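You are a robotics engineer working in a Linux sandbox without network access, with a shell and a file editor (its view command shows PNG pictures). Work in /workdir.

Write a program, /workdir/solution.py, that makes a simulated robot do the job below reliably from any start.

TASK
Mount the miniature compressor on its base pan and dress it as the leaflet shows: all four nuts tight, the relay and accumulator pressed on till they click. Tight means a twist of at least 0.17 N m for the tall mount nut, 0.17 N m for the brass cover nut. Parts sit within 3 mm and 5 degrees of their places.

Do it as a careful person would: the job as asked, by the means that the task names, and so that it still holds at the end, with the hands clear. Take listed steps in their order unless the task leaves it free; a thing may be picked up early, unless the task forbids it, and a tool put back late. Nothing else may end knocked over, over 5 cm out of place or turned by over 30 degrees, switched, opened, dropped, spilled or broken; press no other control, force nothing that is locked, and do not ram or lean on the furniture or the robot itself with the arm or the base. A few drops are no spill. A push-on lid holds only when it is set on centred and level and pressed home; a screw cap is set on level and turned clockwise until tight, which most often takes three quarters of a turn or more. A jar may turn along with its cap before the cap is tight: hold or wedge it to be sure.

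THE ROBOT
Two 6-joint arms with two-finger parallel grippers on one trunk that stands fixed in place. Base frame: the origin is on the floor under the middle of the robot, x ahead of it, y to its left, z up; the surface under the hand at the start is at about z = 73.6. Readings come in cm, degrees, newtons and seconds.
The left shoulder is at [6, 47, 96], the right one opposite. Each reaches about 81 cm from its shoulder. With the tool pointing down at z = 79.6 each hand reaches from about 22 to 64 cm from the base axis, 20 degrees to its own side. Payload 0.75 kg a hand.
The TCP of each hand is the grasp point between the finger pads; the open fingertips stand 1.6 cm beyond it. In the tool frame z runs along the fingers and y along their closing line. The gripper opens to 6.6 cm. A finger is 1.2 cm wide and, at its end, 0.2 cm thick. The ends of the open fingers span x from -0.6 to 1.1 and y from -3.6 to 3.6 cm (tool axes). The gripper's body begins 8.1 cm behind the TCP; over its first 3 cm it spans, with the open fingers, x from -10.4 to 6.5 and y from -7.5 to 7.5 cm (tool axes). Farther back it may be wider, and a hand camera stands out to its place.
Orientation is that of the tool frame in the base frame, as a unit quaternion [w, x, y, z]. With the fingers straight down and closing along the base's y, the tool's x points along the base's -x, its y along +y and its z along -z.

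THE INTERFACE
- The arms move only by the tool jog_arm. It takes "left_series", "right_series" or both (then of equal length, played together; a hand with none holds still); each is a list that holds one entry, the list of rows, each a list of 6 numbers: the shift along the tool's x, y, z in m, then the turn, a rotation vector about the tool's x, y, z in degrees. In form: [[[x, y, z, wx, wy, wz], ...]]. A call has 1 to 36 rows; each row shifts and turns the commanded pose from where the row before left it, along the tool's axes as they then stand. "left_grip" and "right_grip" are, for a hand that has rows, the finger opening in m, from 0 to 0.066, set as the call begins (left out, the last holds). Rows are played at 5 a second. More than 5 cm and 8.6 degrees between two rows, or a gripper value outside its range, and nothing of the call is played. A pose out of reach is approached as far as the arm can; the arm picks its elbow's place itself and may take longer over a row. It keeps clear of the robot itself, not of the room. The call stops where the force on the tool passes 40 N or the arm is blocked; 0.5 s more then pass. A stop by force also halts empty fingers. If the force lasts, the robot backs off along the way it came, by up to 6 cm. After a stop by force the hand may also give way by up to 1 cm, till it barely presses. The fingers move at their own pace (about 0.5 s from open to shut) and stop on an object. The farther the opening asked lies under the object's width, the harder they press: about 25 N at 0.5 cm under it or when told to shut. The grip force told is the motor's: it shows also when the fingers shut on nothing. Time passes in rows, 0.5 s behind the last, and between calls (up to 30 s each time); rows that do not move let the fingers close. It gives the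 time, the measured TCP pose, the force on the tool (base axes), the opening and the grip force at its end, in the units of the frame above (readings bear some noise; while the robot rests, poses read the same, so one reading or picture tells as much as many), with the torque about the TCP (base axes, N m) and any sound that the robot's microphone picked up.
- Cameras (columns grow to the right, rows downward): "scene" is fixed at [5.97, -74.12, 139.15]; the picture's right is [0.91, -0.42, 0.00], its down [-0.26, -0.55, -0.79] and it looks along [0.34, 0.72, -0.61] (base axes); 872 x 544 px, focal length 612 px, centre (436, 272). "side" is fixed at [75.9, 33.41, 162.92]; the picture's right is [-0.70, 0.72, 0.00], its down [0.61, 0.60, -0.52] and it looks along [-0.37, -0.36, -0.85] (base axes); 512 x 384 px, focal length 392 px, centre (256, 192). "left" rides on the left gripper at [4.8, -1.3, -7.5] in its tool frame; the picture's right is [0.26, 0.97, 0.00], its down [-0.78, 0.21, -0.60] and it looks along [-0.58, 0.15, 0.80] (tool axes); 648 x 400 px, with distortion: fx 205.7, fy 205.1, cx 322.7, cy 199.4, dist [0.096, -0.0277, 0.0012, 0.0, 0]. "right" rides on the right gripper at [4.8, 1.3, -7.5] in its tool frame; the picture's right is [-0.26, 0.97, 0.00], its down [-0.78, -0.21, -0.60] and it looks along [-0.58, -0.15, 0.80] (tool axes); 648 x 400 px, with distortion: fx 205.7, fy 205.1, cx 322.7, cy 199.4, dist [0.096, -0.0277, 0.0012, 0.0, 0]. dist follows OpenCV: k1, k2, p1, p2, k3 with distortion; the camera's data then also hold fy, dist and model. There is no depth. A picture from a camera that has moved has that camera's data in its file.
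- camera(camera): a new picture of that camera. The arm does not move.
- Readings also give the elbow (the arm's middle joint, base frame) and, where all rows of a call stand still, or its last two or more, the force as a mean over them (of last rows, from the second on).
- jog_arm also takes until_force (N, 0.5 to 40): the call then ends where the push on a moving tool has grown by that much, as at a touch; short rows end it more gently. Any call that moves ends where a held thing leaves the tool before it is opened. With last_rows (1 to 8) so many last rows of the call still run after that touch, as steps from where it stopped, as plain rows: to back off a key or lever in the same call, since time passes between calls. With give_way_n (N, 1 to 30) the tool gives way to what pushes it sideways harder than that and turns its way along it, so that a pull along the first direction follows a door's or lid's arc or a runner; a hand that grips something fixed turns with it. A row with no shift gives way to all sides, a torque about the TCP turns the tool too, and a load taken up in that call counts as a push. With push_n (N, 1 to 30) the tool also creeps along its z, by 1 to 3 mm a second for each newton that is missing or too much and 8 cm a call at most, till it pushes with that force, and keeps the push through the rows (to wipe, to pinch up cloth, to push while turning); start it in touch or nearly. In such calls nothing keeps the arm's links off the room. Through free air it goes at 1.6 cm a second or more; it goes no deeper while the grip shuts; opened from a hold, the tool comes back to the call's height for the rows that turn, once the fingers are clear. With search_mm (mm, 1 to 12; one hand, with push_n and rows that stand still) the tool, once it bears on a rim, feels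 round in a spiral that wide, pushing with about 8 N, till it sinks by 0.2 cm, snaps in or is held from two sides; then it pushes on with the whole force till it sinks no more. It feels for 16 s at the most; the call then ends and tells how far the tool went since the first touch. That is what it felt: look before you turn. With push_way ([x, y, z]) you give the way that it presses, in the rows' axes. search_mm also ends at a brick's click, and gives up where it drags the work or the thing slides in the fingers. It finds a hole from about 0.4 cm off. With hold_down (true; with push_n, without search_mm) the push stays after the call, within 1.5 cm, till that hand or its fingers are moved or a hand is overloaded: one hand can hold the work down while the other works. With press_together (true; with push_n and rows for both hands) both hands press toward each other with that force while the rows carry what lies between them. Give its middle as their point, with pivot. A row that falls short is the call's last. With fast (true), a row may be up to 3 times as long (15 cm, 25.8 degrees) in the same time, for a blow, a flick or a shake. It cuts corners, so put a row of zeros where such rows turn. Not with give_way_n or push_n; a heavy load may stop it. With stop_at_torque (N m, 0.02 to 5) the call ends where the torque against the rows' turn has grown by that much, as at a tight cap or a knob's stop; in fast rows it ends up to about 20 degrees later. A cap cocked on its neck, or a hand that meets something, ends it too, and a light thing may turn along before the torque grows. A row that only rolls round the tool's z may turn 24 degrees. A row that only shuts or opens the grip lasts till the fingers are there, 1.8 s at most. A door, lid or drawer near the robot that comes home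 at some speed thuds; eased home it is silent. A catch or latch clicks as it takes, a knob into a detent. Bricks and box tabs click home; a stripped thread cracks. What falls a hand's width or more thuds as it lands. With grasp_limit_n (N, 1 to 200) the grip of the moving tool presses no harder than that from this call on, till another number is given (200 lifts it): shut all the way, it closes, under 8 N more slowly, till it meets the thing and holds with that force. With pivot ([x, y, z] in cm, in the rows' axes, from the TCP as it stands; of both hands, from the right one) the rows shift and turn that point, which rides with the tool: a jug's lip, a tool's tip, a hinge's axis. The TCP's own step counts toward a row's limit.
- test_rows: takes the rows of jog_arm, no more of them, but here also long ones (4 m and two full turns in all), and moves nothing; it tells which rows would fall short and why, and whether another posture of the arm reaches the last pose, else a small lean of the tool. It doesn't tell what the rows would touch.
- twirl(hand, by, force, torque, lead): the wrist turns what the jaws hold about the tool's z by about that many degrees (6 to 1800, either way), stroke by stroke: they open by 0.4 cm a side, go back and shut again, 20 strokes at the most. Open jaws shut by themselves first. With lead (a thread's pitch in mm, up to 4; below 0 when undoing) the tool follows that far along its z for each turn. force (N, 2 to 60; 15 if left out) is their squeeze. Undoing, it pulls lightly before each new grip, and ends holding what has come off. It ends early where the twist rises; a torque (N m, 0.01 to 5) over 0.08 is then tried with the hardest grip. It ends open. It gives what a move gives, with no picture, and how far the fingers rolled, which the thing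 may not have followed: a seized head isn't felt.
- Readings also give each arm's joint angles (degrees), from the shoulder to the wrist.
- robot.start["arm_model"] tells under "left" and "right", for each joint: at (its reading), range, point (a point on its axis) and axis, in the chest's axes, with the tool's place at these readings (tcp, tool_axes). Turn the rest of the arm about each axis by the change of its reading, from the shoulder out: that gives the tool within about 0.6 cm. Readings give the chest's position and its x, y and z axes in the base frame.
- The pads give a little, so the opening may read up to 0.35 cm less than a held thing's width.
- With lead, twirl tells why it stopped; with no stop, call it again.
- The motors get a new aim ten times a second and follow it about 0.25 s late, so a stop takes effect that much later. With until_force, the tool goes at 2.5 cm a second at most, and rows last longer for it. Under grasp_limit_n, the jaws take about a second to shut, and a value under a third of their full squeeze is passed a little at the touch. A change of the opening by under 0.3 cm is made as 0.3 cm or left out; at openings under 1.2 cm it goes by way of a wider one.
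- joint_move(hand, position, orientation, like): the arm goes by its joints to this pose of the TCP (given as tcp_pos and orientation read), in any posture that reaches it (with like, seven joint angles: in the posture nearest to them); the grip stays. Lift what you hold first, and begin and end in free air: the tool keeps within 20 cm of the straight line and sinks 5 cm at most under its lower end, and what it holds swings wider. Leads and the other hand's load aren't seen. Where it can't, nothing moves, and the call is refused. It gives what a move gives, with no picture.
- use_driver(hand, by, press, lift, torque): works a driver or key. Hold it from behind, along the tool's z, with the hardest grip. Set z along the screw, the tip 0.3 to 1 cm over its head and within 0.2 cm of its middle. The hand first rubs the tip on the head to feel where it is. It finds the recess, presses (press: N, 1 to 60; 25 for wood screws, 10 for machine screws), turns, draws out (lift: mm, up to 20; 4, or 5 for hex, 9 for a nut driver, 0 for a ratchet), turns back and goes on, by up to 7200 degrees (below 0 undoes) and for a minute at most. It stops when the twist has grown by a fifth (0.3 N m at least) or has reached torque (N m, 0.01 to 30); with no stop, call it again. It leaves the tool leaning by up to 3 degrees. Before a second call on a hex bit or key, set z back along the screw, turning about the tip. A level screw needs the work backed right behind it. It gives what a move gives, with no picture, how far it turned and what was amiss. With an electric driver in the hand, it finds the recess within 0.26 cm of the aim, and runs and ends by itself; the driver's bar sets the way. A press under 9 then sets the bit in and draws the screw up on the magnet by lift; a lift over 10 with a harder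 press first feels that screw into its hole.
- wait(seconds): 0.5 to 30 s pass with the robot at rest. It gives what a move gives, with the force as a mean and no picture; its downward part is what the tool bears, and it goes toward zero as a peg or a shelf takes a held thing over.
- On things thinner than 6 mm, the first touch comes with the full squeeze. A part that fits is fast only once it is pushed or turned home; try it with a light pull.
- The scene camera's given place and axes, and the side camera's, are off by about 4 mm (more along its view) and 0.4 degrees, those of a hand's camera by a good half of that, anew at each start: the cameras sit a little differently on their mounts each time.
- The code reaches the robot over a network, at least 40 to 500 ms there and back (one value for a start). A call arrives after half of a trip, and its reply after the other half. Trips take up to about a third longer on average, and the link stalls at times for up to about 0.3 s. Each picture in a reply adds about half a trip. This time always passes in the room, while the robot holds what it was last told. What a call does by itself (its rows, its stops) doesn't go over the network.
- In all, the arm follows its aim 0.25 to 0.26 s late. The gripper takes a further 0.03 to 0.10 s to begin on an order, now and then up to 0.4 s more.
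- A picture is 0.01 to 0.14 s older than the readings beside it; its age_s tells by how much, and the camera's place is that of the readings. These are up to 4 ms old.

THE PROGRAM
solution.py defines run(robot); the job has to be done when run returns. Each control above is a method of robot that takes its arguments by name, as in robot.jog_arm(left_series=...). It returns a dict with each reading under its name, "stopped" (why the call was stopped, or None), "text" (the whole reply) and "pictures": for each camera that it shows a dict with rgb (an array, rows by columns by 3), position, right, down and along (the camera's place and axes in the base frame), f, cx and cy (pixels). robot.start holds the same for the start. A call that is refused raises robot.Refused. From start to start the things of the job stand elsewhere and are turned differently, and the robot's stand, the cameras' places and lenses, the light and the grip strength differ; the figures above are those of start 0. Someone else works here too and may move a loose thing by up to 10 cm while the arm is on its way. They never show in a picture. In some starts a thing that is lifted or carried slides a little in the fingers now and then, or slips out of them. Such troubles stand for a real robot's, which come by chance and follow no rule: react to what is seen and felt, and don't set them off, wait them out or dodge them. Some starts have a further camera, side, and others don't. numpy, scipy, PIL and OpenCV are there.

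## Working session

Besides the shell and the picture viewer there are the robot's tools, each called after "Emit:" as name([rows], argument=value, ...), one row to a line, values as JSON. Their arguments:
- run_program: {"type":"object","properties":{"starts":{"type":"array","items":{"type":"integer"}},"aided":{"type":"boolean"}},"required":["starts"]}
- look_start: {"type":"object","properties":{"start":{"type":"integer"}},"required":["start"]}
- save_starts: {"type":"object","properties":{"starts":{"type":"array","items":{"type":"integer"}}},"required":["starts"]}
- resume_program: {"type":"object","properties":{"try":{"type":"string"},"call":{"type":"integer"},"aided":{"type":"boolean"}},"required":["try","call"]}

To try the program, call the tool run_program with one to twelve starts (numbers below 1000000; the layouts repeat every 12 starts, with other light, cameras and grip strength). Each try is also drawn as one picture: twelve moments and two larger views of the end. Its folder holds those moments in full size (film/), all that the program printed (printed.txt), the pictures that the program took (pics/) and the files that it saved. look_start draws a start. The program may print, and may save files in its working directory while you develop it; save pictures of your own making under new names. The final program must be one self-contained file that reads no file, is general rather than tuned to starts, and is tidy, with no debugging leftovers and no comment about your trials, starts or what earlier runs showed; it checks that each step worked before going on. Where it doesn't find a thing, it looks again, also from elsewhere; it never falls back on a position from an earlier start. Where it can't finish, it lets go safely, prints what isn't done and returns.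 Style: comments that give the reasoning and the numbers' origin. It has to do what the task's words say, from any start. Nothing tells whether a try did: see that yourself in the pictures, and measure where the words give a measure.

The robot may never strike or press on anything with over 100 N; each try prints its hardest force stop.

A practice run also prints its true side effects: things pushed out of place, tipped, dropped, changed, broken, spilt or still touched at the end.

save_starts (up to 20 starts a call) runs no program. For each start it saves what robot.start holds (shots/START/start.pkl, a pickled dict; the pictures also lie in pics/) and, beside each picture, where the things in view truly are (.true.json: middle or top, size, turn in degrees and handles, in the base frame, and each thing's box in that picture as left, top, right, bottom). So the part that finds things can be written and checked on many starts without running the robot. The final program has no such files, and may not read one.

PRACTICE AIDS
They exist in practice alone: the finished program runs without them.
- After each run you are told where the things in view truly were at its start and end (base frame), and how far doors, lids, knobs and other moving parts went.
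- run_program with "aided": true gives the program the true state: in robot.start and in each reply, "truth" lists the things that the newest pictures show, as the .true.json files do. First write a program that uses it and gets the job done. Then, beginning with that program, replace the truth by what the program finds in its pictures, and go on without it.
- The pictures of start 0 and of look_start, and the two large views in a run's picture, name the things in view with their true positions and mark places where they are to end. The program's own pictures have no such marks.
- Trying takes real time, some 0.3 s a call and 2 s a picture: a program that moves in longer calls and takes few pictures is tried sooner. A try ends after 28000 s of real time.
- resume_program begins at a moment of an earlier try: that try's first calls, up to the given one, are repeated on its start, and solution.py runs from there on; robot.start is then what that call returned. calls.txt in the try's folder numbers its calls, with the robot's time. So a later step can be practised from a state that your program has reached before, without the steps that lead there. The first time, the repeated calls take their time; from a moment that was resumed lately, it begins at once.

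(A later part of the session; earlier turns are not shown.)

Emit:
run_program(starts=[72,73,74,75,76,77,78,79,80,81,82,83], aided=true)

```text
start 72: the program ran to its end; ended at 3897 s after 1822 calls; force stops 0; side effects: none; picture: runs/040_start72/film.png
truly, at the start (base frame, cm): miniature compressor middle [51.0, -28.6, 80.1], turned -88.0 degrees; black rubber mount middle [30.2, 25.6, 75.2], turned -34.0 degrees; red rubber bush middle [43.9, 14.4, 75.1], turned 11.0 degrees; black rubber mount middle [58.2, 29.5, 75.2], turned -3.0 degrees; red rubber bush middle [49.7, 14.7, 75.1], turned 34.0 degrees; black rubber mount middle [52.4, 26.2, 75.2], turned -98.0 degrees; red rubber bush middle [30.9, 3.9, 75.1], turned -71.0 degrees; overload protector middle [42.5, -41.7, 74.2], turned -10.0 degrees; round terminal cover middle [32.5, -15.8, 75.8], turned -72.0 degrees; tall mount nut middle [36.7, 18.5, 75.6], turned -179.0 degrees; tall mount nut middle [41.9, 33.1, 74.7], turned 16.0 degrees; tall mount nut middle [60.8, 22.0, 74.6], turned -89.0 degrees; suction accumulator middle [34.0, -39.7, 75.9], turned 59.0 degrees; blue start relay middle [58.1, 14.9, 75.3], turned -127.0 degrees; brass cover nut middle [29.5, -26.8, 74.5], turned 106.0 degrees; base pan middle [49.0, -2.6, 77.2], turned -88.0 degrees
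truly, at the end (base frame, cm): miniature compressor middle [45.0, -8.6, 83.1], turned -90.0 degrees; black rubber mount middle [40.1, -2.4, 76.4], turned -168.0 degrees; red rubber bush middle [40.1, -2.4, 78.4], turned -16.0 degrees; black rubber mount middle [40.2, -15.0, 76.4], turned -82.0 degrees; red rubber bush middle [40.2, -14.9, 78.4], turned 79.0 degrees; black rubber mount middle [50.9, -8.6, 76.4], turned -129.0 degrees; red rubber bush middle [50.8, -8.6, 78.4], turned -137.0 degrees; overload protector middle [43.7, -10.1, 86.1], turned 136.0 degrees; round terminal cover middle [43.8, -8.5, 86.6], turned -80.0 degrees; tall mount nut middle [40.1, -14.9, 80.5], turned -130.0 degrees; tall mount nut middle [50.9, -8.6, 80.5], turned 79.0 degrees; tall mount nut middle [40.1, -2.4, 80.5], turned 55.0 degrees; suction accumulator middle [38.5, -8.6, 83.8], turned 123.0 degrees; blue start relay middle [43.7, -7.1, 86.1], turned -149.0 degrees; brass cover nut middle [43.7, -8.6, 88.9], turned -21.0 degrees; folded work shirt middle [49.6, -61.5, 76.3], turned -87.0 degrees
DONE 1820 3886.0 174.617442061

start 73: the program ran to its end; ended at 4350 s after 2175 calls; force stops 2, the hardest at 42 N; side effects: none; picture: runs/040_start73/film.png
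truly, at the start (base frame, cm): miniature compressor middle [66.5, -24.5, 80.4], turned -79.0 degrees; black rubber mount middle [56.8, 25.2, 75.5], turned -173.0 degrees; red rubber bush middle [39.7, 26.8, 75.4], turned 148.0 degrees; black rubber mount middle [57.5, 16.5, 75.5], turned 96.0 degrees; red rubber bush middle [48.1, 33.0, 75.4], turned -131.0 degrees; black rubber mount middle [63.8, 18.4, 75.5], turned -166.0 degrees; red rubber bush middle [65.3, 24.5, 75.4], turned 41.0 degrees; overload protector middle [43.1, -25.0, 74.7], turned 82.0 degrees; round terminal cover middle [50.4, -35.8, 76.1], turned 159.0 degrees; tall mount nut middle [53.4, 35.7, 75.0], turned -14.0 degrees; tall mount nut middle [64.1, 33.0, 75.9], turned -28.0 degrees; tall mount nut middle [49.4, 20.8, 75.9], turned 90.0 degrees; suction accumulator middle [44.8, -7.0, 76.2], turned 0.0 degrees; blue start relay middle [36.8, 16.2, 74.8], turned 117.0 degrees; brass cover nut middle [41.8, -15.6, 74.5], turned -165.0 degrees; beige kit board middle [56.7, -1.5, 74.9], turned -79.0 degrees
truly, at the end (base frame, cm): miniature compressor middle [45.2, 12.0, 83.4], turned -97.0 degrees; black rubber mount middle [39.6, 6.4, 76.7], turned 128.0 degrees; red rubber bush middle [39.6, 6.4, 78.7], turned 74.0 degrees; black rubber mount middle [51.1, 11.3, 76.7], turned 66.0 degrees; red rubber bush middle [51.0, 11.4, 78.7], turned -89.0 degrees; black rubber mount middle [41.1, 18.8, 76.7], turned 143.0 degrees; red rubber bush middle [41.0, 18.8, 78.7], turned -19.0 degrees; overload protector middle [43.8, 10.6, 86.4], turned 34.0 degrees; round terminal cover middle [43.9, 12.1, 86.9], turned -39.0 degrees; tall mount nut middle [39.6, 6.5, 80.8], turned -132.0 degrees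; tall mount nut middle [41.1, 18.9, 80.8], turned 92.0 degrees; tall mount nut middle [51.0, 11.4, 80.8], turned 57.0 degrees; suction accumulator middle [38.8, 12.7, 84.1], turned -122.0 degrees; blue start relay middle [44.1, 13.6, 86.5], turned -121.0 degrees; brass cover nut middle [43.9, 12.1, 89.2], turned -61.0 degrees; short return bend middle [61.8, 54.2, 76.4], turned -79.0 degrees
DONE 2174 4344.4 127.41109982

start 74: the program ran to its end; ended at 3421 s after 1690 calls; force stops 0; side effects: none; picture: runs/040_start74/film.png
truly, at the start (base frame, cm): miniature compressor middle [60.1, -33.5, 80.9], turned 107.0 degrees; black rubber mount middle [36.3, 8.8, 75.5], turned 174.0 degrees; red rubber bush middle [36.6, 25.6, 75.9], turned -62.0 degrees; black rubber mount middle [58.8, 18.5, 76.0], turned -67.0 degrees; red rubber bush middle [50.3, 20.4, 75.9], turned 87.0 degrees; black rubber mount middle [47.7, 12.0, 76.0], turned 124.0 degrees; red rubber bush middle [43.4, 9.2, 75.9], turned 20.0 degrees; overload protector middle [38.9, -32.0, 75.2], turned -85.0 degrees; round terminal cover middle [47.5, -37.5, 76.6], turned 97.0 degrees; tall mount nut middle [65.1, 30.5, 75.5], turned 3.0 degrees; tall mount nut middle [52.7, 12.2, 76.4], turned -56.0 degrees; tall mount nut middle [59.7, 10.8, 76.4], turned 105.0 degrees; suction accumulator middle [45.0, -31.4, 76.7], turned 88.0 degrees; blue start relay middle [45.0, 32.9, 75.2], turned -18.0 degrees; brass cover nut middle [45.6, -19.9, 75.9], turned 38.0 degrees; base pan middle [57.9, -6.1, 77.9], turned -83.0 degrees
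truly, at the end (base frame, cm): miniature compressor middle [47.3, -14.7, 83.9], turned -85.0 degrees; black rubber mount middle [53.1, -14.0, 77.2], turned -161.0 degrees; red rubber bush middle [43.0, -21.3, 79.1], turned -44.0 degrees; black rubber mount middle [42.9, -21.3, 77.2], turned 171.0 degrees; red rubber bush middle [41.8, -8.8, 79.1], turned 145.0 degrees; black rubber mount middle [41.8, -8.9, 77.2], turned 50.0 degrees; red rubber bush middle [53.1, -14.1, 79.1], turned -85.0 degrees; overload protector middle [46.2, -16.2, 86.9], turned -27.0 degrees; round terminal cover middle [46.0, -14.7, 87.3], turned 138.0 degrees; tall mount nut middle [53.1, -14.1, 81.2], turned 0.0 degrees; tall mount nut middle [42.9, -21.3, 81.2], turned 24.0 degrees; tall mount nut middle [41.8, -8.8, 81.2], turned 146.0 degrees; suction accumulator middle [40.8, -15.3, 84.6], turned 86.0 degrees; blue start relay middle [45.8, -13.4, 86.9], turned 145.0 degrees; brass cover nut middle [46.0, -14.8, 89.6], turned -165.0 degrees; short return bend middle [62.3, 54.6, 76.9], turned -83.0 degrees
DONE 1688 3411.6 101.739516479

start 75: the program ran to its end; ended at 3767 s after 1775 calls; force stops 0; side effects: none; picture: runs/040_start75/film.png
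truly, at the start (base frame, cm): miniature compressor middle [69.2, -36.8, 81.6], turned -81.0 degrees; black rubber mount middle [39.2, 6.8, 76.6], turned 12.0 degrees; red rubber bush middle [64.9, 20.8, 76.1], turned -120.0 degrees; black rubber mount middle [64.3, 28.9, 76.2], turned 26.0 degrees; red rubber bush middle [56.4, 29.8, 75.9], turned 6.0 degrees; black rubber mount middle [50.5, 23.6, 76.6], turned -146.0 degrees; red rubber bush middle [50.0, 15.8, 76.5], turned -161.0 degrees; overload protector middle [55.9, -43.2, 76.7], turned 159.0 degrees; round terminal cover middle [38.6, -22.2, 77.0], turned 119.0 degrees; tall mount nut middle [36.3, 11.7, 77.0], turned 79.0 degrees; tall mount nut middle [38.5, 25.8, 77.0], turned -38.0 degrees; tall mount nut middle [43.2, 14.1, 77.0], turned 174.0 degrees; suction accumulator middle [42.7, -50.6, 76.4], turned -86.0 degrees; blue start relay middle [33.1, 23.1, 75.9], turned -38.0 degrees; brass cover nut middle [38.1, -29.0, 75.6], turned -77.0 degrees; base pan middle [56.5, -6.4, 78.6], turned -83.0 degrees
truly, at the end (base frame, cm): miniature compressor middle [45.6, -12.8, 84.5], turned -86.0 degrees; black rubber mount middle [51.4, -12.4, 77.8], turned -11.0 degrees; red rubber bush middle [40.2, -7.0, 79.8], turned 127.0 degrees; black rubber mount middle [41.2, -19.4, 77.8], turned -145.0 degrees; red rubber bush middle [41.2, -19.4, 79.8], turned 67.0 degrees; black rubber mount middle [40.2, -7.0, 77.8], turned -146.0 degrees; red rubber bush middle [51.5, -12.4, 79.8], turned -85.0 degrees; overload protector middle [44.4, -14.3, 87.7], turned -131.0 degrees; round terminal cover middle [44.4, -12.9, 88.0], turned 145.0 degrees; tall mount nut middle [41.2, -19.4, 81.9], turned 37.0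 degrees; tall mount nut middle [51.4, -12.4, 81.9], turned -4.0 degrees; tall mount nut middle [40.2, -7.0, 81.9], turned -152.0 degrees; suction accumulator middle [39.1, -13.3, 85.2], turned -56.0 degrees; blue start relay middle [44.2, -11.4, 87.6], turned -65.0 degrees; brass cover nut middle [44.3, -12.9, 90.3], turned 78.0 degrees; short return bend middle [61.2, 54.3, 77.6], turned -83.0 degrees
DONE 1773 3757.3 137.683865847

start 76: the program ran to its end; ended at 4050 s after 1664 calls; force stops 1, the hardest at 40 N; side effects: none; picture: runs/040_start76/film.png
truly, at the start (base frame, cm): miniature compressor middle [46.7, -39.8, 80.8], turned -103.0 degrees; black rubber mount middle [35.5, 2.9, 75.5], turned 4.0 degrees; red rubber bush middle [38.8, 11.8, 75.7], turned 148.0 degrees; black rubber mount middle [58.1, 2.1, 75.8], turned -6.0 degrees; red rubber bush middle [44.4, 21.7, 75.7], turned -146.0 degrees; black rubber mount middle [58.3, 18.2, 75.8], turned -54.0 degrees; red rubber bush middle [62.4, 6.8, 75.7], turned -81.0 degrees; overload protector middle [33.0, -34.7, 75.9], turned -167.0 degrees; round terminal cover middle [25.2, -37.5, 76.1], turned -169.0 degrees; tall mount nut middle [51.1, 10.4, 76.2], turned -115.0 degrees; tall mount nut middle [64.4, 17.6, 76.2], turned -81.0 degrees; tall mount nut middle [39.2, -4.5, 76.2], turned 156.0 degrees; suction accumulator middle [28.5, -22.9, 76.1], turned 165.0 degrees; blue start relay middle [42.6, 16.9, 76.0], turned -129.0 degrees; brass cover nut middle [37.2, -36.1, 75.7], turned 166.0 degrees; beige kit board middle [47.2, -14.8, 75.2], turned -103.0 degrees
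truly, at the end (base frame, cm): miniature compressor middle [50.2, -16.8, 83.8], turned -105.0 degrees; black rubber mount middle [47.2, -9.4, 77.0], turned -121.0 degrees; red rubber bush middle [47.2, -9.4, 79.0], turned 75.0 degrees; black rubber mount middle [55.9, -18.3, 77.0], turned -113.0 degrees; red rubber bush middle [43.9, -21.4, 79.0], turned 180.0 degrees; black rubber mount middle [43.9, -21.4, 77.0], turned -121.0 degrees; red rubber bush middle [55.9, -18.3, 79.0], turned -179.0 degrees; overload protector middle [48.5, -17.9, 86.8], turned -122.0 degrees; round terminal cover middle [49.0, -16.4, 87.2], turned -52.0 degrees; tall mount nut middle [43.8, -21.4, 81.1], turned 8.0 degrees; tall mount nut middle [55.9, -18.3, 81.1], turned -53.0 degrees; tall mount nut middle [47.2, -9.4, 81.1], turned -61.0 degrees; suction accumulator middle [43.9, -15.1, 84.5], turned 109.0 degrees; blue start relay middle [49.4, -15.0, 86.8], turned -131.0 degrees; brass cover nut middle [49.0, -16.4, 89.5], turned -23.0 degrees; folded work shirt middle [36.7, -71.3, 77.0], turned -102.0 degrees
DONE 1662 4038.9 107.284320542

start 77: the program ran to its end; ended at 4327 s after 2106 calls; force stops 0; side effects: none; picture: runs/040_start77/film.png
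truly, at the start (base frame, cm): miniature compressor middle [64.3, -24.2, 80.1], turned -79.0 degrees; black rubber mount middle [37.0, 32.8, 74.9], turned -130.0 degrees; red rubber bush middle [55.6, 36.6, 74.7], turned -99.0 degrees; black rubber mount middle [58.9, 20.2, 75.2], turned 125.0 degrees; red rubber bush middle [43.8, 29.0, 75.1], turned 154.0 degrees; black rubber mount middle [47.2, 35.6, 74.7], turned -65.0 degrees; red rubber bush middle [43.6, 11.9, 75.1], turned -89.0 degrees; overload protector middle [52.1, -19.0, 75.3], turned -135.0 degrees; round terminal cover middle [46.1, -12.9, 75.8], turned -82.0 degrees; tall mount nut middle [44.4, 22.7, 75.6], turned -106.0 degrees; tall mount nut middle [59.1, 31.3, 75.6], turned -172.0 degrees; tall mount nut middle [34.4, 26.2, 75.6], turned 155.0 degrees; suction accumulator middle [50.4, -38.1, 75.8], turned 84.0 degrees; blue start relay middle [37.4, 10.3, 75.3], turned 153.0 degrees; brass cover nut middle [38.1, -1.5, 74.5], turned 99.0 degrees; beige kit board middle [54.4, -1.2, 74.5], turned -79.0 degrees
truly, at the end (base frame, cm): miniature compressor middle [43.7, 10.1, 83.1], turned -83.0 degrees; black rubber mount middle [38.1, 15.9, 76.4], turned 52.0 degrees; red rubber bush middle [39.5, 3.5, 78.4], turned -173.0 degrees; black rubber mount middle [49.5, 10.9, 76.4], turned 97.0 degrees; red rubber bush middle [49.6, 11.0, 78.4], turned 173.0 degrees; black rubber mount middle [39.6, 3.4, 76.4], turned 143.0 degrees; red rubber bush middle [38.0, 15.9, 78.4], turned -90.0 degrees; overload protector middle [42.5, 8.5, 86.1], turned 135.0 degrees; round terminal cover middle [42.5, 10.0, 86.6], turned -97.0 degrees; tall mount nut middle [38.1, 15.9, 80.5], turned 18.0 degrees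; tall mount nut middle [39.6, 3.5, 80.5], turned -78.0 degrees; tall mount nut middle [49.5, 11.0, 80.5], turned -91.0 degrees; suction accumulator middle [37.3, 9.4, 83.8], turned -167.0 degrees; blue start relay middle [42.3, 11.5, 86.1], turned 141.0 degrees; brass cover nut middle [42.4, 10.0, 88.9], turned 150.0 degrees; short return bend middle [59.2, 54.5, 76.1], turned -79.0 degrees
DONE 2105 4321.5 147.910240282

start 78: the program ran to its end; ended at 3907 s after 1795 calls; force stops 0; side effects: none; picture: runs/040_start78/film.png
truly, at the start (base frame, cm): miniature compressor middle [49.3, -35.7, 80.0], turned -94.0 degrees; black rubber mount middle [32.8, 26.3, 74.6], turned -141.0 degrees; red rubber bush middle [48.6, 26.6, 74.4], turned 175.0 degrees; black rubber mount middle [32.3, 20.5, 74.6], turned 32.0 degrees; red rubber bush middle [38.2, 20.5, 75.0], turned 135.0 degrees; black rubber mount middle [55.9, 6.9, 75.1], turned 140.0 degrees; red rubber bush middle [54.4, 19.1, 75.0], turned 150.0 degrees; overload protector middle [45.6, -23.9, 75.2], turned -148.0 degrees; round terminal cover middle [27.9, -39.4, 75.4], turned -97.0 degrees; tall mount nut middle [64.5, 14.3, 74.5], turned 87.0 degrees; tall mount nut middle [61.7, 19.6, 75.5], turned 70.0 degrees; tall mount nut middle [34.9, 14.1, 75.5], turned 126.0 degrees; suction accumulator middle [34.3, -24.9, 75.8], turned 68.0 degrees; blue start relay middle [38.6, -3.6, 75.2], turned -3.0 degrees; brass cover nut middle [38.6, -35.3, 75.0], turned -24.0 degrees; beige kit board middle [45.9, -10.9, 74.4], turned -94.0 degrees
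truly, at the end (base frame, cm): miniature compressor middle [47.2, -10.3, 83.0], turned -104.0 degrees; black rubber mount middle [41.0, -15.2, 76.3], turned 136.0 degrees; red rubber bush middle [40.9, -15.2, 78.3], turned -59.0 degrees; black rubber mount middle [43.8, -3.1, 76.3], turned 112.0 degrees; red rubber bush middle [43.8, -3.1, 78.3], turned -173.0 degrees; black rubber mount middle [52.8, -11.7, 76.3], turned 56.0 degrees; red rubber bush middle [52.9, -11.8, 78.3], turned 81.0 degrees; round terminal cover middle [46.0, -10.0, 86.5], turned -137.0 degrees; tall mount nut middle [43.8, -3.1, 80.4], turned -169.0 degrees; tall mount nut middle [52.9, -11.8, 80.4], turned -172.0 degrees; tall mount nut middle [40.9, -15.3, 80.4], turned -124.0 degrees; suction accumulator middle [40.8, -8.8, 83.7], turned 81.0 degrees; blue start relay middle [46.2, -8.6, 86.0], turned 23.0 degrees; brass cover nut middle [45.9, -10.0, 88.8], turned 144.0 degrees; folded work shirt middle [44.4, -68.3, 76.2], turned -93.0 degrees; folded work shirt middle [46.2, -67.9, 74.2], turned -96.0 degrees
DONE 1793 3896.8 134.479277673

start 79: the program ran to its end; ended at 2808 s after 1351 calls; force stops 0; side effects: none; picture: runs/040_start79/film.png
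truly, at the start (base frame, cm): miniature compressor middle [41.6, -39.4, 80.2], turned -96.0 degrees; black rubber mount middle [42.7, 4.0, 75.3], turned 0.0 degrees; red rubber bush middle [50.5, 14.3, 75.2], turned -109.0 degrees; black rubber mount middle [48.6, 23.5, 74.9], turned -47.0 degrees; red rubber bush middle [43.5, 18.9, 75.2], turned 150.0 degrees; black rubber mount middle [35.4, 6.4, 75.0], turned -133.0 degrees; red rubber bush middle [56.0, 2.6, 75.2], turned -103.0 degrees; overload protector middle [22.6, -36.1, 74.5], turned 17.0 degrees; round terminal cover middle [22.8, -44.9, 75.5], turned 163.0 degrees; tall mount nut middle [59.7, 16.0, 75.7], turned -11.0 degrees; tall mount nut middle [40.4, 13.7, 75.7], turned -144.0 degrees; tall mount nut middle [67.7, 13.4, 75.7], turned -30.0 degrees; suction accumulator middle [26.8, -16.0, 75.0], turned 177.0 degrees; blue start relay middle [47.8, 5.7, 75.4], turned 105.0 degrees; brass cover nut middle [31.4, -7.6, 74.3], turned 174.0 degrees; beige kit board middle [46.0, -14.2, 74.6], turned -104.0 degrees
truly, at the end (base frame, cm): miniature compressor middle [50.2, -15.3, 83.2], turned -105.0 degrees; black rubber mount middle [55.8, -16.8, 76.5], turned -61.0 degrees; red rubber bush middle [46.9, -8.1, 78.5], turned 148.0 degrees; black rubber mount middle [43.8, -20.1, 76.5], turned 165.0 degrees; red rubber bush middle [43.9, -20.2, 78.5], turned 98.0 degrees; black rubber mount middle [46.9, -8.1, 76.5], turned 103.0 degrees; red rubber bush middle [55.9, -16.7, 78.5], turned 180.0 degrees; overload protector middle [48.6, -16.4, 86.2], turned -50.0 degrees; round terminal cover middle [49.1, -15.0, 86.7], turned -94.0 degrees; tall mount nut middle [46.9, -8.0, 80.6], turned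 84.0 degrees; tall mount nut middle [43.8, -20.1, 80.6], turned -32.0 degrees; tall mount nut middle [55.9, -16.8, 80.6], turned 7.0 degrees; suction accumulator middle [43.9, -13.7, 83.9], turned -105.0 degrees; blue start relay middle [49.4, -13.5, 86.2], turned 107.0 degrees; brass cover nut middle [49.0, -15.0, 89.0], turned -12.0 degrees; folded work shirt middle [34.7, -70.5, 76.4], turned -103.0 degrees
DONE 1349 2797.4 109.161756367

start 80: the program ran to its end; ended at 3812 s after 1929 calls; force stops 0; side effects: none; picture: runs/040_start80/film.png
truly, at the start (base frame, cm): miniature compressor middle [48.6, -29.1, 80.5], turned -97.0 degrees; black rubber mount middle [66.3, 30.1, 75.2], turned 42.0 degrees; red rubber bush middle [54.5, 16.9, 75.5], turned 105.0 degrees; black rubber mount middle [41.9, 21.4, 75.6], turned -113.0 degrees; red rubber bush middle [59.6, 15.3, 75.5], turned 56.0 degrees; black rubber mount middle [37.0, 28.7, 75.6], turned -89.0 degrees; red rubber bush middle [35.5, 9.8, 75.5], turned -4.0 degrees; overload protector middle [37.3, -31.0, 75.7], turned -101.0 degrees; round terminal cover middle [27.5, -33.4, 76.1], turned 18.0 degrees; tall mount nut middle [50.5, 32.9, 75.1], turned 100.0 degrees; tall mount nut middle [63.1, 21.1, 76.0], turned -174.0 degrees; tall mount nut middle [52.9, 24.2, 76.0], turned 154.0 degrees; suction accumulator middle [35.9, -1.4, 76.3], turned 64.0 degrees; blue start relay middle [32.1, 22.9, 74.8], turned -103.0 degrees; brass cover nut middle [29.4, -9.1, 74.9], turned 86.0 degrees; beige kit board middle [46.3, -4.1, 74.9], turned -97.0 degrees
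truly, at the end (base frame, cm): miniature compressor middle [44.6, -9.4, 83.5], turned -98.0 degrees; black rubber mount middle [38.8, -14.9, 76.8], turned 37.0 degrees; red rubber bush middle [40.5, -2.6, 78.8], turned 73.0 degrees; black rubber mount middle [50.4, -10.3, 76.8], turned -39.0 degrees; red rubber bush middle [38.8, -14.9, 78.8], turned 113.0 degrees; black rubber mount middle [40.5, -2.5, 76.8], turned 163.0 degrees; red rubber bush middle [50.3, -10.3, 78.8], turned 84.0 degrees; overload protector middle [43.1, -10.7, 86.5], turned -58.0 degrees; round terminal cover middle [43.3, -9.3, 87.0], turned 1.0 degrees; tall mount nut middle [50.3, -10.3, 80.9], turned -55.0 degrees; tall mount nut middle [40.5, -2.6, 80.9], turned 90.0 degrees; tall mount nut middle [38.7, -14.9, 80.9], turned 161.0 degrees; suction accumulator middle [38.1, -8.5, 84.2], turned 160.0 degrees; blue start relay middle [43.5, -7.8, 86.5], turned -94.0 degrees; brass cover nut middle [43.3, -9.2, 89.3], turned -149.0 degrees; folded work shirt middle [42.1, -61.4, 76.7], turned -96.0 degrees
DONE 1927 3802.4 150.799677591

start 81: the program ran to its end; ended at 3508 s after 1553 calls; force stops 0; side effects: none; picture: runs/040_start81/film.png
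truly, at the start (base frame, cm): miniature compressor middle [50.7, -22.5, 79.9], turned 97.0 degrees; black rubber mount middle [28.0, 20.8, 75.0], turned 111.0 degrees; red rubber bush middle [30.7, 14.3, 74.9], turned 41.0 degrees; black rubber mount middle [24.0, 36.5, 74.7], turned 179.0 degrees; red rubber bush middle [47.0, 37.1, 74.9], turned 11.0 degrees; black rubber mount middle [29.5, 32.9, 75.0], turned -90.0 degrees; red rubber bush middle [44.6, 28.8, 74.9], turned -155.0 degrees; overload protector middle [39.1, -14.2, 75.1], turned -145.0 degrees; round terminal cover middle [38.5, -29.9, 75.6], turned -161.0 degrees; tall mount nut middle [51.8, 32.3, 75.4], turned 178.0 degrees; tall mount nut middle [52.6, 20.7, 75.4], turned 29.0 degrees; tall mount nut middle [49.9, 26.8, 75.4], turned 9.0 degrees; suction accumulator middle [33.0, -20.5, 75.7], turned 85.0 degrees; blue start relay middle [34.6, 18.0, 75.1], turned 139.0 degrees; brass cover nut middle [29.8, -0.6, 74.9], turned -137.0 degrees; beige kit board middle [43.2, 2.3, 74.3], turned -82.0 degrees
truly, at the end (base frame, cm): miniature compressor middle [38.7, -3.9, 82.9], turned -85.0 degrees; black rubber mount middle [44.6, -3.2, 76.2], turned -41.0 degrees; red rubber bush middle [44.5, -3.2, 78.2], turned 114.0 degrees; black rubber mount middle [34.4, -10.6, 76.2], turned -54.0 degrees; red rubber bush middle [34.5, -10.6, 78.2], turned -93.0 degrees; black rubber mount middle [33.1, 1.9, 76.2], turned 162.0 degrees; red rubber bush middle [33.2, 1.8, 78.2], turned 126.0 degrees; overload protector middle [37.5, -5.5, 85.9], turned -97.0 degrees; round terminal cover middle [37.4, -3.9, 86.4], turned -132.0 degrees; tall mount nut middle [44.5, -3.3, 80.3], turned -155.0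 degrees; tall mount nut middle [34.4, -10.6, 80.3], turned -168.0 degrees; tall mount nut middle [33.2, 1.8, 80.3], turned 105.0 degrees; suction accumulator middle [32.2, -4.5, 83.6], turned 114.0 degrees; blue start relay middle [37.2, -2.5, 85.9], turned 56.0 degrees; brass cover nut middle [37.4, -4.0, 88.7], turned 23.0 degrees; short return bend middle [50.8, 57.7, 75.9], turned -82.0 degrees
DONE 1551 3496.9 120.159441651

start 82: the program ran to its end; ended at 4118 s after 1687 calls; force stops 0; side effects: none; picture: runs/040_start82/film.png
truly, at the start (base frame, cm): miniature compressor middle [47.7, -27.0, 81.4], turned 173.0 degrees; black rubber mount middle [34.6, 5.5, 76.5], turned -178.0 degrees; red rubber bush middle [55.4, 14.5, 76.4], turned 13.0 degrees; black rubber mount middle [35.6, 16.7, 76.1], turned 38.0 degrees; red rubber bush middle [42.2, 32.7, 75.5], turned -19.0 degrees; black rubber mount middle [49.0, 31.0, 76.1], turned 20.0 degrees; red rubber bush middle [37.6, 27.5, 75.5], turned 85.0 degrees; overload protector middle [36.6, -8.1, 76.6], turned -8.0 degrees; round terminal cover middle [28.5, -28.4, 77.1], turned 54.0 degrees; tall mount nut middle [67.4, 22.8, 76.9], turned 72.0 degrees; tall mount nut middle [63.2, 26.8, 76.9], turned 84.0 degrees; tall mount nut middle [47.8, 20.6, 76.9], turned 31.0 degrees; suction accumulator middle [33.6, -16.7, 77.2], turned 44.0 degrees; blue start relay middle [42.9, 16.0, 76.6], turned 67.0 degrees; brass cover nut middle [29.3, -7.2, 75.5], turned -143.0 degrees; beige kit board middle [46.6, -6.4, 75.8], turned -102.0 degrees
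truly, at the end (base frame, cm): miniature compressor middle [47.3, -11.1, 84.4], turned -104.0 degrees; black rubber mount middle [53.1, -12.5, 77.7], turned 151.0 degrees; red rubber bush middle [53.0, -12.5, 79.7], turned 61.0 degrees; black rubber mount middle [44.0, -3.9, 77.7], turned 122.0 degrees; red rubber bush middle [41.0, -16.0, 79.7], turned 65.0 degrees; black rubber mount middle [41.1, -16.0, 77.7], turned -28.0 degrees; red rubber bush middle [44.0, -4.0, 79.7], turned -168.0 degrees; overload protector middle [45.8, -12.2, 87.4], turned -7.0 degrees; round terminal cover middle [46.1, -10.8, 87.9], turned 126.0 degrees; tall mount nut middle [44.0, -3.9, 81.8], turned -176.0 degrees; tall mount nut middle [53.0, -12.5, 81.8], turned 175.0 degrees; tall mount nut middle [41.0, -16.0, 81.8], turned -116.0 degrees; suction accumulator middle [41.0, -9.5, 85.1], turned 64.0 degrees; blue start relay middle [46.4, -9.4, 87.4], turned 49.0 degrees; brass cover nut middle [46.1, -10.8, 90.2], turned 16.0 degrees; folded work shirt middle [37.6, -63.2, 77.6], turned -101.0 degrees
DONE 1685 4107.4 150.484960079

start 83: the program ran to its end; ended at 5874 s after 2606 calls; force stops 0; side effects: none; picture: runs/040_start83/film.png
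truly, at the start (base frame, cm): miniature compressor middle [70.0, -27.9, 80.3], turned 6.0 degrees; black rubber mount middle [46.0, 15.2, 75.3], turned -9.0 degrees; red rubber bush middle [53.4, 21.9, 75.2], turned 70.0 degrees; black rubber mount middle [57.5, 37.3, 75.0], turned 27.0 degrees; red rubber bush middle [57.3, 31.5, 75.2], turned -77.0 degrees; black rubber mount middle [64.5, 39.4, 74.9], turned -153.0 degrees; red rubber bush middle [64.8, 28.9, 75.2], turned 31.0 degrees; overload protector middle [46.5, -5.9, 75.4], turned 122.0 degrees; round terminal cover middle [51.3, -33.0, 75.6], turned 29.0 degrees; tall mount nut middle [38.6, 15.0, 74.7], turned -75.0 degrees; tall mount nut middle [69.2, 35.8, 74.7], turned 102.0 degrees; tall mount nut middle [65.1, 21.5, 75.7], turned -175.0 degrees; suction accumulator middle [51.1, -21.8, 76.0], turned -45.0 degrees; blue start relay middle [56.0, 27.3, 75.5], turned 25.0 degrees; brass cover nut middle [51.2, -14.5, 75.2], turned 167.0 degrees; beige kit board middle [59.8, -0.1, 74.7], turned -76.0 degrees
truly, at the end (base frame, cm): miniature compressor middle [47.4, 13.9, 83.2], turned -102.0 degrees; black rubber mount middle [53.0, 12.7, 76.5], turned -133.0 degrees; red rubber bush middle [41.2, 9.0, 78.5], turned 3.0 degrees; black rubber mount middle [43.9, 21.1, 76.5], turned -177.0 degrees; red rubber bush middle [53.0, 12.8, 78.5], turned -44.0 degrees; black rubber mount middle [41.2, 8.9, 76.5], turned 63.0 degrees; red rubber bush middle [43.9, 21.1, 78.5], turned -40.0 degrees; overload protector middle [45.8, 12.7, 86.2], turned 105.0 degrees; round terminal cover middle [46.2, 14.2, 86.7], turned -44.0 degrees; tall mount nut middle [41.2, 8.9, 80.6], turned 26.0 degrees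; tall mount nut middle [43.8, 21.1, 80.6], turned -20.0 degrees; tall mount nut middle [53.1, 12.8, 80.6], turned 11.0 degrees; suction accumulator middle [41.0, 15.3, 83.9], turned 180.0 degrees; blue start relay middle [46.4, 15.6, 86.3], turned -47.0 degrees; brass cover nut middle [46.1, 14.2, 89.0], turned -35.0 degrees; short return bend middle [61.9, 55.8, 76.3], turned -76.0 degrees
DONE 2605 5868.7 253.643627024
```

```bash
cd /workdir && cat sm tw && ./sm 040; ./tw 040; ls runs | tail -26 | head -15
```

```text
#!/bin/bash
# sm RUN: troubles per start
for d in /workdir/runs/$1_start*; do echo "== $(basename $d) $(grep -c MOUNTED $d/log.txt) mounted, $(grep -c WATCHDOG $d/log.txt) wd, $(grep -c '^LEG' $d/log.txt) legs"; /workdir/lg $(basename $d) | awk '/^# /{n=$2} /TROUBLE|trouble over|REFUSED|stuck|confirm|Error/{print n, $0} /^# .*(passed its limit|blocked|thud|crack|out of reach)/{print}' | cut -c1-${W:-200}; done
#!/usr/bin/env python3
import sys,glob,re
for f in sorted(glob.glob(f'/workdir/runs/{sys.argv[1]}_start*/log.txt')):
    t=[];s=0;turned=0;p=[]
    for l in open(f):
        w=l.replace('[',' ').replace(']',' ').split()
        if not w: continue
        if w[0]=='twist': t.append(round(100*float(w[-1])))
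        if w[0]=='stroke': s+=1; t+=['|']*bool(t)
        if w[0]=='turned': turned+=1
        if w[0]=='press': p.append(w[1]+('!' if w[-1]=='True' else ''))
        if w[0]=='MOUNTED':
            if 'nut' in l: print(f.split('/')[3][9:],w[1],'starts',turned,'strokes',s,*t[-22:])
            elif p: print('      ',w[1],*p)
            t=[];s=0;turned=0;p=[]
== 040_start72 15 mounted, 8 wd, 31 legs
776 TROUBLE the left hand was stopped on its way 
1399  stuck [0.11 0.07 1.27] [-5.9 -9.9 9.9] TRUE [38.7, -8.6, 84.8] y123 t1
1414  stuck [-0.14 0.1 0.39] [-1.6 1.7 7.6] TRUE [38.5, -8.5, 83.9] y124 t1
1596  confirm [ 0. -0.02 0.36] 1.51 0.60 70.81 snap178
1659  stuck [0.11 0.07 0.63] [0.4 1.8 9. ] TRUE [43.8, -8.5, 87.2] y-78 t1
== 040_start73 15 mounted, 7 wd, 40 legs
# 577 j r 5 1148.40 [41.9, -15.35, 77.56] F [0.0, 0.4, 5.8] w 0.29 33.30 stopped in row 4 (right hand): the force on the tool passed its limit at 42 N (the readings are from after the stop); the comma
# 673 j r 5 1340.00 [41.8, -17.04, 77.66] F [-1.2, 0.6, 7.5] w 0.29 32.60 stopped in row 3 (right hand): the force on the tool passed its limit at 40 N (the readings are from after the stop); the comm
1626  stuck [0.04 0.2 1.11] [-2. -1.7 6.2] TRUE [38.9, 12.9, 85.1] y-122 t1
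1767  stuck [ 0.08 -0.1 0.33] [-0.7 1.1 6. ] TRUE [43.8, 10.6, 86.7] y34 t1
2045  trouble over the seat the brass nut does not take the thread
2046 TROUBLE the brass nut does not take the thread 
== 040_start74 15 mounted, 5 wd, 31 legs
1408  stuck [ 0.07 -0.01 0.38] [-0.2 -0.3 6.6] TRUE [46.1, -16.3, 87.1] y-27 t0
1526  confirm [ 0.01 -0.03 0.39] 0.94 0.56 51.65 snap172
1576  stuck [0.05 0.08 0.55] [ 0.7 0. 14.3] TRUE [46.0, -14.7, 88.0] y139 t0
== 040_start75 15 mounted, 4 wd, 32 legs
757 TROUBLE the right hand was stopped on its way 
1499  stuck [0.02 0.06 0.44] [ 0.5 -0.9 8.2] TRUE [44.4, -14.3, 87.9] y-131 t0
1594  confirm [0.02 0.01 0.43] 0.08 0.50 45.99 snap177
== 040_start76 15 mounted, 5 wd, 27 legs
287 TROUBLE the rubber mount is not where it was 
# 1213 j r 27 {'grasp_limit_n': 11, 'stop_at_torque': 0.07} 3059.70 [56.1, -19.65, 83.49] F [-5.7, -2.9, 3.1] w 1.56 9.30 stopped in row 10 (right hand): the force on the tool passed its limit at 40 N
1541  stuck [0.07 0.02 0.61] [1.6 1.3 6.9] TRUE [49.1, -16.4, 87.9] y-52 t1
== 040_start77 15 mounted, 5 wd, 43 legs
1876  stuck [ 0.04 -0.08 0.34] [ 2.5 -2.6 6.9] TRUE [42.6, 8.4, 86.3] y135 t0
== 040_start78 15 mounted, 9 wd, 29 legs
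1555  stuck [-0.19 -0.19 0.67] [-1. -1.2 6.4] TRUE [45.3, -11.6, 86.6] y-126 t0
== 040_start79 15 mounted, 7 wd, 23 legs
1022  stuck [0.08 0.08 0.86] [-7.3 -6.8 12. ] TRUE [44.1, -13.5, 84.7] y-105 t1
1172  confirm [ 0. -0.03 0.38] 0.89 0.52 50.80 snap148
1228  stuck [0.04 0.07 0.58] [ 2.1 4.4 10. ] TRUE [49.0, -14.9, 87.3] y-95 t0
== 040_start80 15 mounted, 8 wd, 34 legs
1069 TROUBLE the right hand was stopped on its way 
1522  stuck [-0.06 -0.01 0.93] [-4.6 -4.5 9.5] TRUE [38.1, -8.5, 85.0] y159 t0
1583  stuck [0.05 0.11 0.57] [-3.4 -2.4 9.2] TRUE [43.1, -10.6, 86.9] y-57 t1
1768  stuck [0.03 0.12 0.68] [ 2.1 0.8 14. ] TRUE [43.3, -9.1, 87.6] y2 t1
== 040_start81 15 mounted, 9 wd, 26 legs
# 462 j r 36 1056.50 [51.15, -21.8, 87.67] F [1.4, 0.9, -3.9] w 5.74 25.00 stopped in row 6 (right hand): the arm was blocked; the commanded pose is now the measured one | stopped in row 6 (right hand
464  trouble over the seat the right hand was stopped on its way
464 TROUBLE the right hand was stopped on its way 
578  stuck [0.48 0.13 2.69] [ 0.9 -0.8 1.9] TRUE [37.8, -4.0, 85.4] y-85 t1
1297  stuck [0.08 0.12 0.46] [-0.1 -1.8 7.2] TRUE [37.6, -5.4, 86.3] y-97 t1
== 040_start82 15 mounted, 7 wd, 34 legs
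679  confirm [-0.06 0.01 0.06] 0.43 0.62 66.55 snap70
1411  stuck [ 0.02 -0.01 0.53] [3. 2.1 5.7] TRUE [45.7, -12.3, 87.8] y-7 t0
1508  confirm [0.03 0. 0.4 ] 2.46 0.53 53.52 snap172
== 040_start83 15 mounted, 7 wd, 65 legs
677 TROUBLE there is no room to grip the pan 
2367  stuck [ 0.02 -0.08 0.33] [0.1 0.8 9.5] TRUE [45.8, 12.7, 86.5] y105 t1
72 tall starts 1 strokes 7 11 10 14 11 6 13 20 23 24 21 33 33
72 tall starts 1 strokes 7 19 21 22 29 28 29
72 tall starts 1 strokes 7 8 16 15 12 20 19 22 24 27 29 27 32
       accumulator 10 14 18 15 20 24!
       protector 10 14 18
       relay 10 14 18 15 20 24!
72 brass starts 2 strokes 7 11 16 21 18 29 27 30
73 tall starts 1 strokes 8 16 12 18 19 17 27 22 27 25 30 32
73 tall starts 1 strokes 7 16 14 20 17 20 27 29 27 31
73 tall starts 1 strokes 8 5 9 15 17 17 20 13 24 28 27 28 31
       accumulator 10 14 18 15 20 24!
       protector 10 14 18
       relay 10 14 18 15 20 24 28!
73 brass starts 4 strokes 7 15 15 21 22 26 24 24 19 31 39
74 tall starts 1 strokes 7 10 13 14 19 17 24 24 29 33 35
74 tall starts 1 strokes 7 11 11 19 18 20 22 25 25 30 26 30
74 tall starts 1 strokes 7 14 15 22 19 26 27 32
       accumulator 10 14 18 15 20!
       protector 10 14 18
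       relay 10 14 18 15 20 24!
74 brass starts 2 strokes 7 11 8 12 10 3 16 16 19 20 26 29 30
75 tall starts 1 strokes 7 13 16 10 11 5 2 3 12 13 19 23 18 16 29 27 33
75 tall starts 1 strokes 7 10 14 13 17 16 19 23 25 27 29 34
75 tall starts 1 strokes 8 11 13 18 19 21 22 28 29 29
       accumulator 10 14 18 15 20 24!
       protector 10 14 18
       relay 10 14 18 15 20 24 28!
75 brass starts 2 strokes 7 10 9 -1 8 15 14 18 25 22 25 28 27 33
76 tall starts 1 strokes 7 6 11 11 13 17 18 22 31 32 30
76 tall starts 1 strokes 7 16 20 19 26 20 21 22 16 20 13 12 4 3 9 15 18 22 29 31 30
76 tall starts 1 strokes 8 8 10 13 16 19 16 21 19 14 14 11 9 -2 3 11 19 27 26 24 29 31 35
       accumulator 10 14 18 15 20 24!
       protector 10 14 18
       relay 10 14 18 15 20 24 28!
76 brass starts 2 strokes 7 6 1 6 14 18 15 20 19 24 27 27 24 27 31 29
77 tall starts 1 strokes 7 9 7 11 17 15 19 21 25 27 25 24 33 34
77 tall starts 1 strokes 7 4 8 3 6 12 11 13 18 19 27 26 28 33
77 tall starts 1 strokes 7 1 0 12 17 20 17 22 23 28 31 28
       accumulator 10 14 18 15 20!
       protector 10 14 18
       relay 10 14 18 15 20 24 28!
77 brass starts 2 strokes 7 21 18 23 25 24 29 23 25 33 36
78 tall starts 1 strokes 7 14 21 21 26 26 24 33 33
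78 tall starts 1 strokes 7 10 13 8 13 15 2 12 10 14 17 17 25 19 24 25 26 29 29 33
78 tall starts 1 strokes 7 11 4 13 12 14 18 17 20 23 19 24 27 32 27
       accumulator 10 14 18 15 20 24!
       protector 10 14 18
       relay 10 14 18 15 20 24!
78 brass starts 2 strokes 7 13 13 17 20 19 26 27 28 31
79 tall starts 1 strokes 7 10 16 17 17 22 20 25 28 22 17
79 tall starts 1 strokes 7 13 18 19 21 21 22 28 28 35
79 tall starts 1 strokes 7 5 7 13 11 20 20 20 26 29 31 32
       accumulator 10 14 18!
       protector 10 14 18
       relay 10 14 18 15 20 24 28!
79 brass starts 2 strokes 7 12 14 16 17 22 27 28 33
80 tall starts 1 strokes 7 14 21 21 12 10 16 10 4 8 12 17 18 27 23 30 31 34
80 tall starts 1 strokes 7 11 10 11 20 14 17 24 25 23 29 33 31
80 tall starts 1 strokes 7 19 19 23 26 23 21 20 14 16 8 5 14 21 25 28 30 35
       accumulator 10 14 18 15 20 24!
       protector 10 14 18
       relay 10 14 18 15 20 24!
80 brass starts 2 strokes 7 11 17 19 24 25 29 30 31
81 tall starts 1 strokes 7 10 14 15 19 23 20 22 25 31 25 22 14
81 tall starts 1 strokes 7 8 12 19 19 19 20 24 29 30 29
81 tall starts 1 strokes 7 10 6 10 9 16 13 16 21 21 27 25 28 33
       accumulator 10 14 18 15 20 24!
       protector 10 14 18
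       relay 10 14 18 15 20 24!
81 brass starts 2 strokes 7 19 21 22 23 23 18 20 15 13 11 3 9 18 20 25 30 30 31
82 tall starts 1 strokes 7 19 20 20 19 25 20 20 17 16 13 12 7 13 17 26 26 29 26 35
82 tall starts 1 strokes 7 19 22 24 24 29 24 31 33
82 tall starts 1 strokes 8 16 16 20 20 25 27 28 27 28 22 22 6
       accumulator 10 14 18 15 20 24 28!
       protector 10 14 18
       relay 10 14 18 15 20 24!
82 brass starts 2 strokes 7 11 8 -1 1 10 12 14 22 24 23 27 24 25 24 30 28 20 10
83 tall starts 1 strokes 7 9 17 18 23 19 26 28 29 32
83 tall starts 1 strokes 7 18 18 22 23 24 23 24 27 32 30
83 tall starts 1 strokes 7 18 19 20 22 21 19 16 14 14 12 15 8 5 9 18 15 28 28 26 31 27 31
       accumulator 10 14 18 15 20 24!
       protector 10 14 18
       relay 10 14 18 15 20 24 28!
83 brass starts 2 strokes 7 17 19 13 14 12 9 11 14 16 21 21 27 30 29
036_start54
037_start54
038_start60
038_start61
038_start62
038_start63
038_start64
038_start65
038_start66
038_start67
038_start68
038_start69
038_start70
038_start71
040_start72
```

```bash
cd /workdir && cat src/10_geometry.py src/20_gripper.py
```

```text
import functools
import itertools
import math
import re

import cv2
import numpy as np
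from scipy import ndimage, spatial

HANDS = ("left", "right")
OTHER = {"left": "right", "right": "left"}
UP = np.array([0.0, 0.0, 1.0])


class Trouble(Exception):
    """A step did not work out; the caller looks again and retries, or gives the job up."""


# ---------------------------------------------------------------------------------------------
# Rigid geometry. Lengths are cm, angles degrees, poses 4 x 4 matrices in the base frame.
# ---------------------------------------------------------------------------------------------

def rot_x(deg):
    c, s = math.cos(math.radians(deg)), math.sin(math.radians(deg))
    return np.array([[1, 0, 0], [0, c, -s], [0, s, c]])


def rot_y(deg):
    c, s = math.cos(math.radians(deg)), math.sin(math.radians(deg))
    return np.array([[c, 0, s], [0, 1, 0], [-s, 0, c]])


def rot_z(deg):
    c, s = math.cos(math.radians(deg)), math.sin(math.radians(deg))
    return np.array([[c, -s, 0], [s, c, 0], [0, 0, 1]])


def rot(vector):
    """The rotation matrix of a rotation vector."""
    return cv2.Rodrigues(np.radians(np.asarray(vector, float)))[0]


def rotvec(R):
    """The rotation vector of a rotation matrix."""
    v = np.array([R[2, 1] - R[1, 2], R[0, 2] - R[2, 0], R[1, 0] - R[0, 1]]) / 2
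    sine, cosine = norm(v), (R[0, 0] + R[1, 1] + R[2, 2] - 1) / 2
    if sine < 1e-9:
        return np.degrees(v if cosine > 0 else cv2.Rodrigues(np.array(R[:3, :3]))[0].ravel())
    return v * (math.degrees(math.atan2(sine, cosine)) / sine)


def pose(R=None, p=(0, 0, 0)):
    T = np.eye(4)
    if R is not None:
        T[:3, :3] = R
    T[:3, 3] = p
    return T


def inverse(T):
    return pose(T[:3, :3].T, -T[:3, :3].T @ T[:3, 3])


def apply(T, points):
    return np.asarray(points, float) @ T[:3, :3].T + T[:3, 3]


def shifted(T, by):
    return pose(T[:3, :3], T[:3, 3] + by)


def between(A, B, t):
    """The pose a share t of the way from A to B."""
    turn = rotvec(A[:3, :3].T @ B[:3, :3])
    return pose(A[:3, :3] @ rot(turn * t), A[:3, 3] + t * (B[:3, 3] - A[:3, 3]))


def norm(v):
    return math.sqrt(float(np.dot(v, v)))


def unit(v):
    v = np.asarray(v, float)
    return v / np.maximum(np.linalg.norm(v, axis=-1, keepdims=True), 1e-12)


def angle(a, b):
    return math.degrees(math.acos(np.clip(np.dot(unit(a), unit(b)), -1, 1)))


def wrap(deg):
    return (deg + 180) % 360 - 180


def heading(v):
    return math.degrees(math.atan2(v[1], v[0]))


def swing(a, b):
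    """The least rotation that takes direction a to direction b."""
    axis = np.cross(a, b)
    if norm(axis) < 1e-9:
        axis = np.cross(a, [1, 0, 0] if abs(a[0]) < 0.9 else [0, 1, 0])
    return rot(unit(axis) * angle(a, b))


# ---------------------------------------------------------------------------------------------
# Kinematics. The link lengths and joint ranges are those of robot.start["arm_model"]; the
# third of its seven joints is fixed and left out here.
# ---------------------------------------------------------------------------------------------

MIRROR = {"left": -1.0, "right": 1.0}
UPPER_ARM = np.array([5.955, 0.0, 30.0])
FOREARM = 30.0
WRIST_TO_TCP = 19.97
# A few degrees inside the ranges. The elbow is straight at 11 degrees and is kept bent; so is the
# wrist, since the forearm spins where that is straight.
JOINT_LOW = np.array([-170.0, -100.0, 22.0, -170.0, 18.0, -168.0])
JOINT_HIGH = np.array([170.0, 69.0, 165.0, 170.0, 122.0, 168.0])


class Chain:
    """Forward and inverse kinematics of one arm, whose three wrist axes meet in a point."""

    def __init__(self, hand, shoulder):
        self.sign, self.shoulder = MIRROR[hand], np.asarray(shoulder, float)

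    def links(self, q):
        """The elbow, the wrist and the tool pose at the joint angles q."""
        R = rot_z(self.sign * q[0]) @ rot_y(q[1])
        elbow = self.shoulder + R @ UPPER_ARM
        R = R @ rot_y(q[2])
        wrist = elbow + FOREARM * R[:, 2]
        R = R @ rot_z(self.sign * q[3]) @ rot_y(q[4]) @ rot_z(self.sign * q[5])
        return elbow, wrist, pose(R, wrist + WRIST_TO_TCP * R[:, 2])

    def forward(self, q):
        return self.links(q)[2]

    def solve(self, T, flipped=False):
        """The joint angles for a tool pose, with the wrist bent one way or (flipped) the
        other. Toward a pose out of reach the arm is stretched straight."""
        w = T[:3, 3] - WRIST_TO_TCP * T[:3, 2] - self.shoulder
        upper, crank = norm(UPPER_ARM), math.degrees(math.atan2(UPPER_ARM[0], UPPER_ARM[2]))
        cosine = (np.dot(w, w) - upper ** 2 - FOREARM ** 2) / (2 * upper * FOREARM)
        bend = math.acos(max(-1.0, min(1.0, cosine)))
        waist = heading(w)
        shoulder = math.degrees(math.atan2(math.hypot(w[0], w[1]), w[2])
                                - math.atan2(FOREARM * math.sin(bend), upper + FOREARM * math.cos(bend))) - crank
        elbow = math.degrees(bend) + crank
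        M = (rot_z(waist) @ rot_y(shoulder + elbow)).T @ T[:3, :3]
        pitch = math.degrees(math.acos(max(-1.0, min(1.0, M[2, 2]))))
        twist, roll = heading(M[:2, 2]), heading((-M[2, 0], M[2, 1]))
        if flipped:
            twist, pitch, roll = wrap(twist + 180), -pitch, wrap(roll + 180)
        return np.array([self.sign * waist, shoulder, elbow, self.sign * twist, pitch, self.sign * roll])


# ---------------------------------------------------------------------------------------------
# Convex bodies, and the gripper as a set of them.
# ---------------------------------------------------------------------------------------------

class Solid:
    """A convex body: its corners, and its faces as rows (outward normal, offset)."""

    def __init__(self, corners, faces=None):
        self.corners = np.asarray(corners, float)
        if faces is None:
            faces = np.unique(spatial.ConvexHull(self.corners).equations.round(4), axis=0)
        self.faces = faces

    def middle(self):
        return self.corners.mean(0)

    def radius(self):
        return np.linalg.norm(self.corners - self.middle, axis=1).max()

    def at(self, T):
        return Solid(apply(T, self.corners), self.faces @ inverse(T))


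def slab(xs, ys, zs):
    return list(itertools.product(xs, ys, zs))


def ring(radius, z, count=12, centre=(0, 0)):
    a = np.arange(count) * (2 * math.pi / count)
    return np.column_stack([centre[0] + radius * np.cos(a), centre[1] + radius * np.sin(a), np.full(count, z)])


def stacked(solids):
    """The faces of several solids in one array, and the row at which each solid begins."""
    return np.vstack([s.faces for s in solids]), np.cumsum([0] + [len(s.faces) for s in solids[:-1]])


def distances(solids, points):
    """For each solid, about how far the nearest of the points is from it."""
    faces, firsts = stacked(solids)
    return np.maximum.reduceat(faces[:, :3] @ points.T + faces[:, 3:], firsts).min(1, initial=20)


FULLY_OPEN = 6.6
FINGERTIP = 1.6
PAD = np.array([0.32, 0.0, 1.15])    # where the fingers take hold, in the tool frame


@functools.lru_cache(maxsize=None)
def gripper_solids(opening_mm):
    """The gripper in the tool frame, fingers first. The sizes are the robot's data, filled in
    from pictures of one hand taken by the other."""
    solids = []
    for side in (-1, 1):
        def across(*ys):
            return [side * (opening_mm / 20 + y) for y in ys]
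        solids.append(Solid(slab((-0.2, 0.85), across(0, 0.2), [FINGERTIP])
                            + slab((-2.75, 2.85), across(0.5, 3.05), (-4.8, -7.3))))
    solids.append(Solid(slab((-4.0, 3.3), (-7.5, 7.5), (-7.3, -11))))      # slide
    solids.append(Solid(slab((3.3, 6.5), (-2.3, 2.3), (-7.1, -10))))       # hand camera
    solids.append(Solid(slab((-12.0, -4.0), (-2.4, 2.4), (-9.6, -15))))    # bracket opposite it
    solids.append(Solid(np.vstack([ring(4.2, -10, 8), ring(4.2, -23, 8)])))  # wrist
    return solids


def gripper(opening):
    return gripper_solids(round(10 * opening))
```

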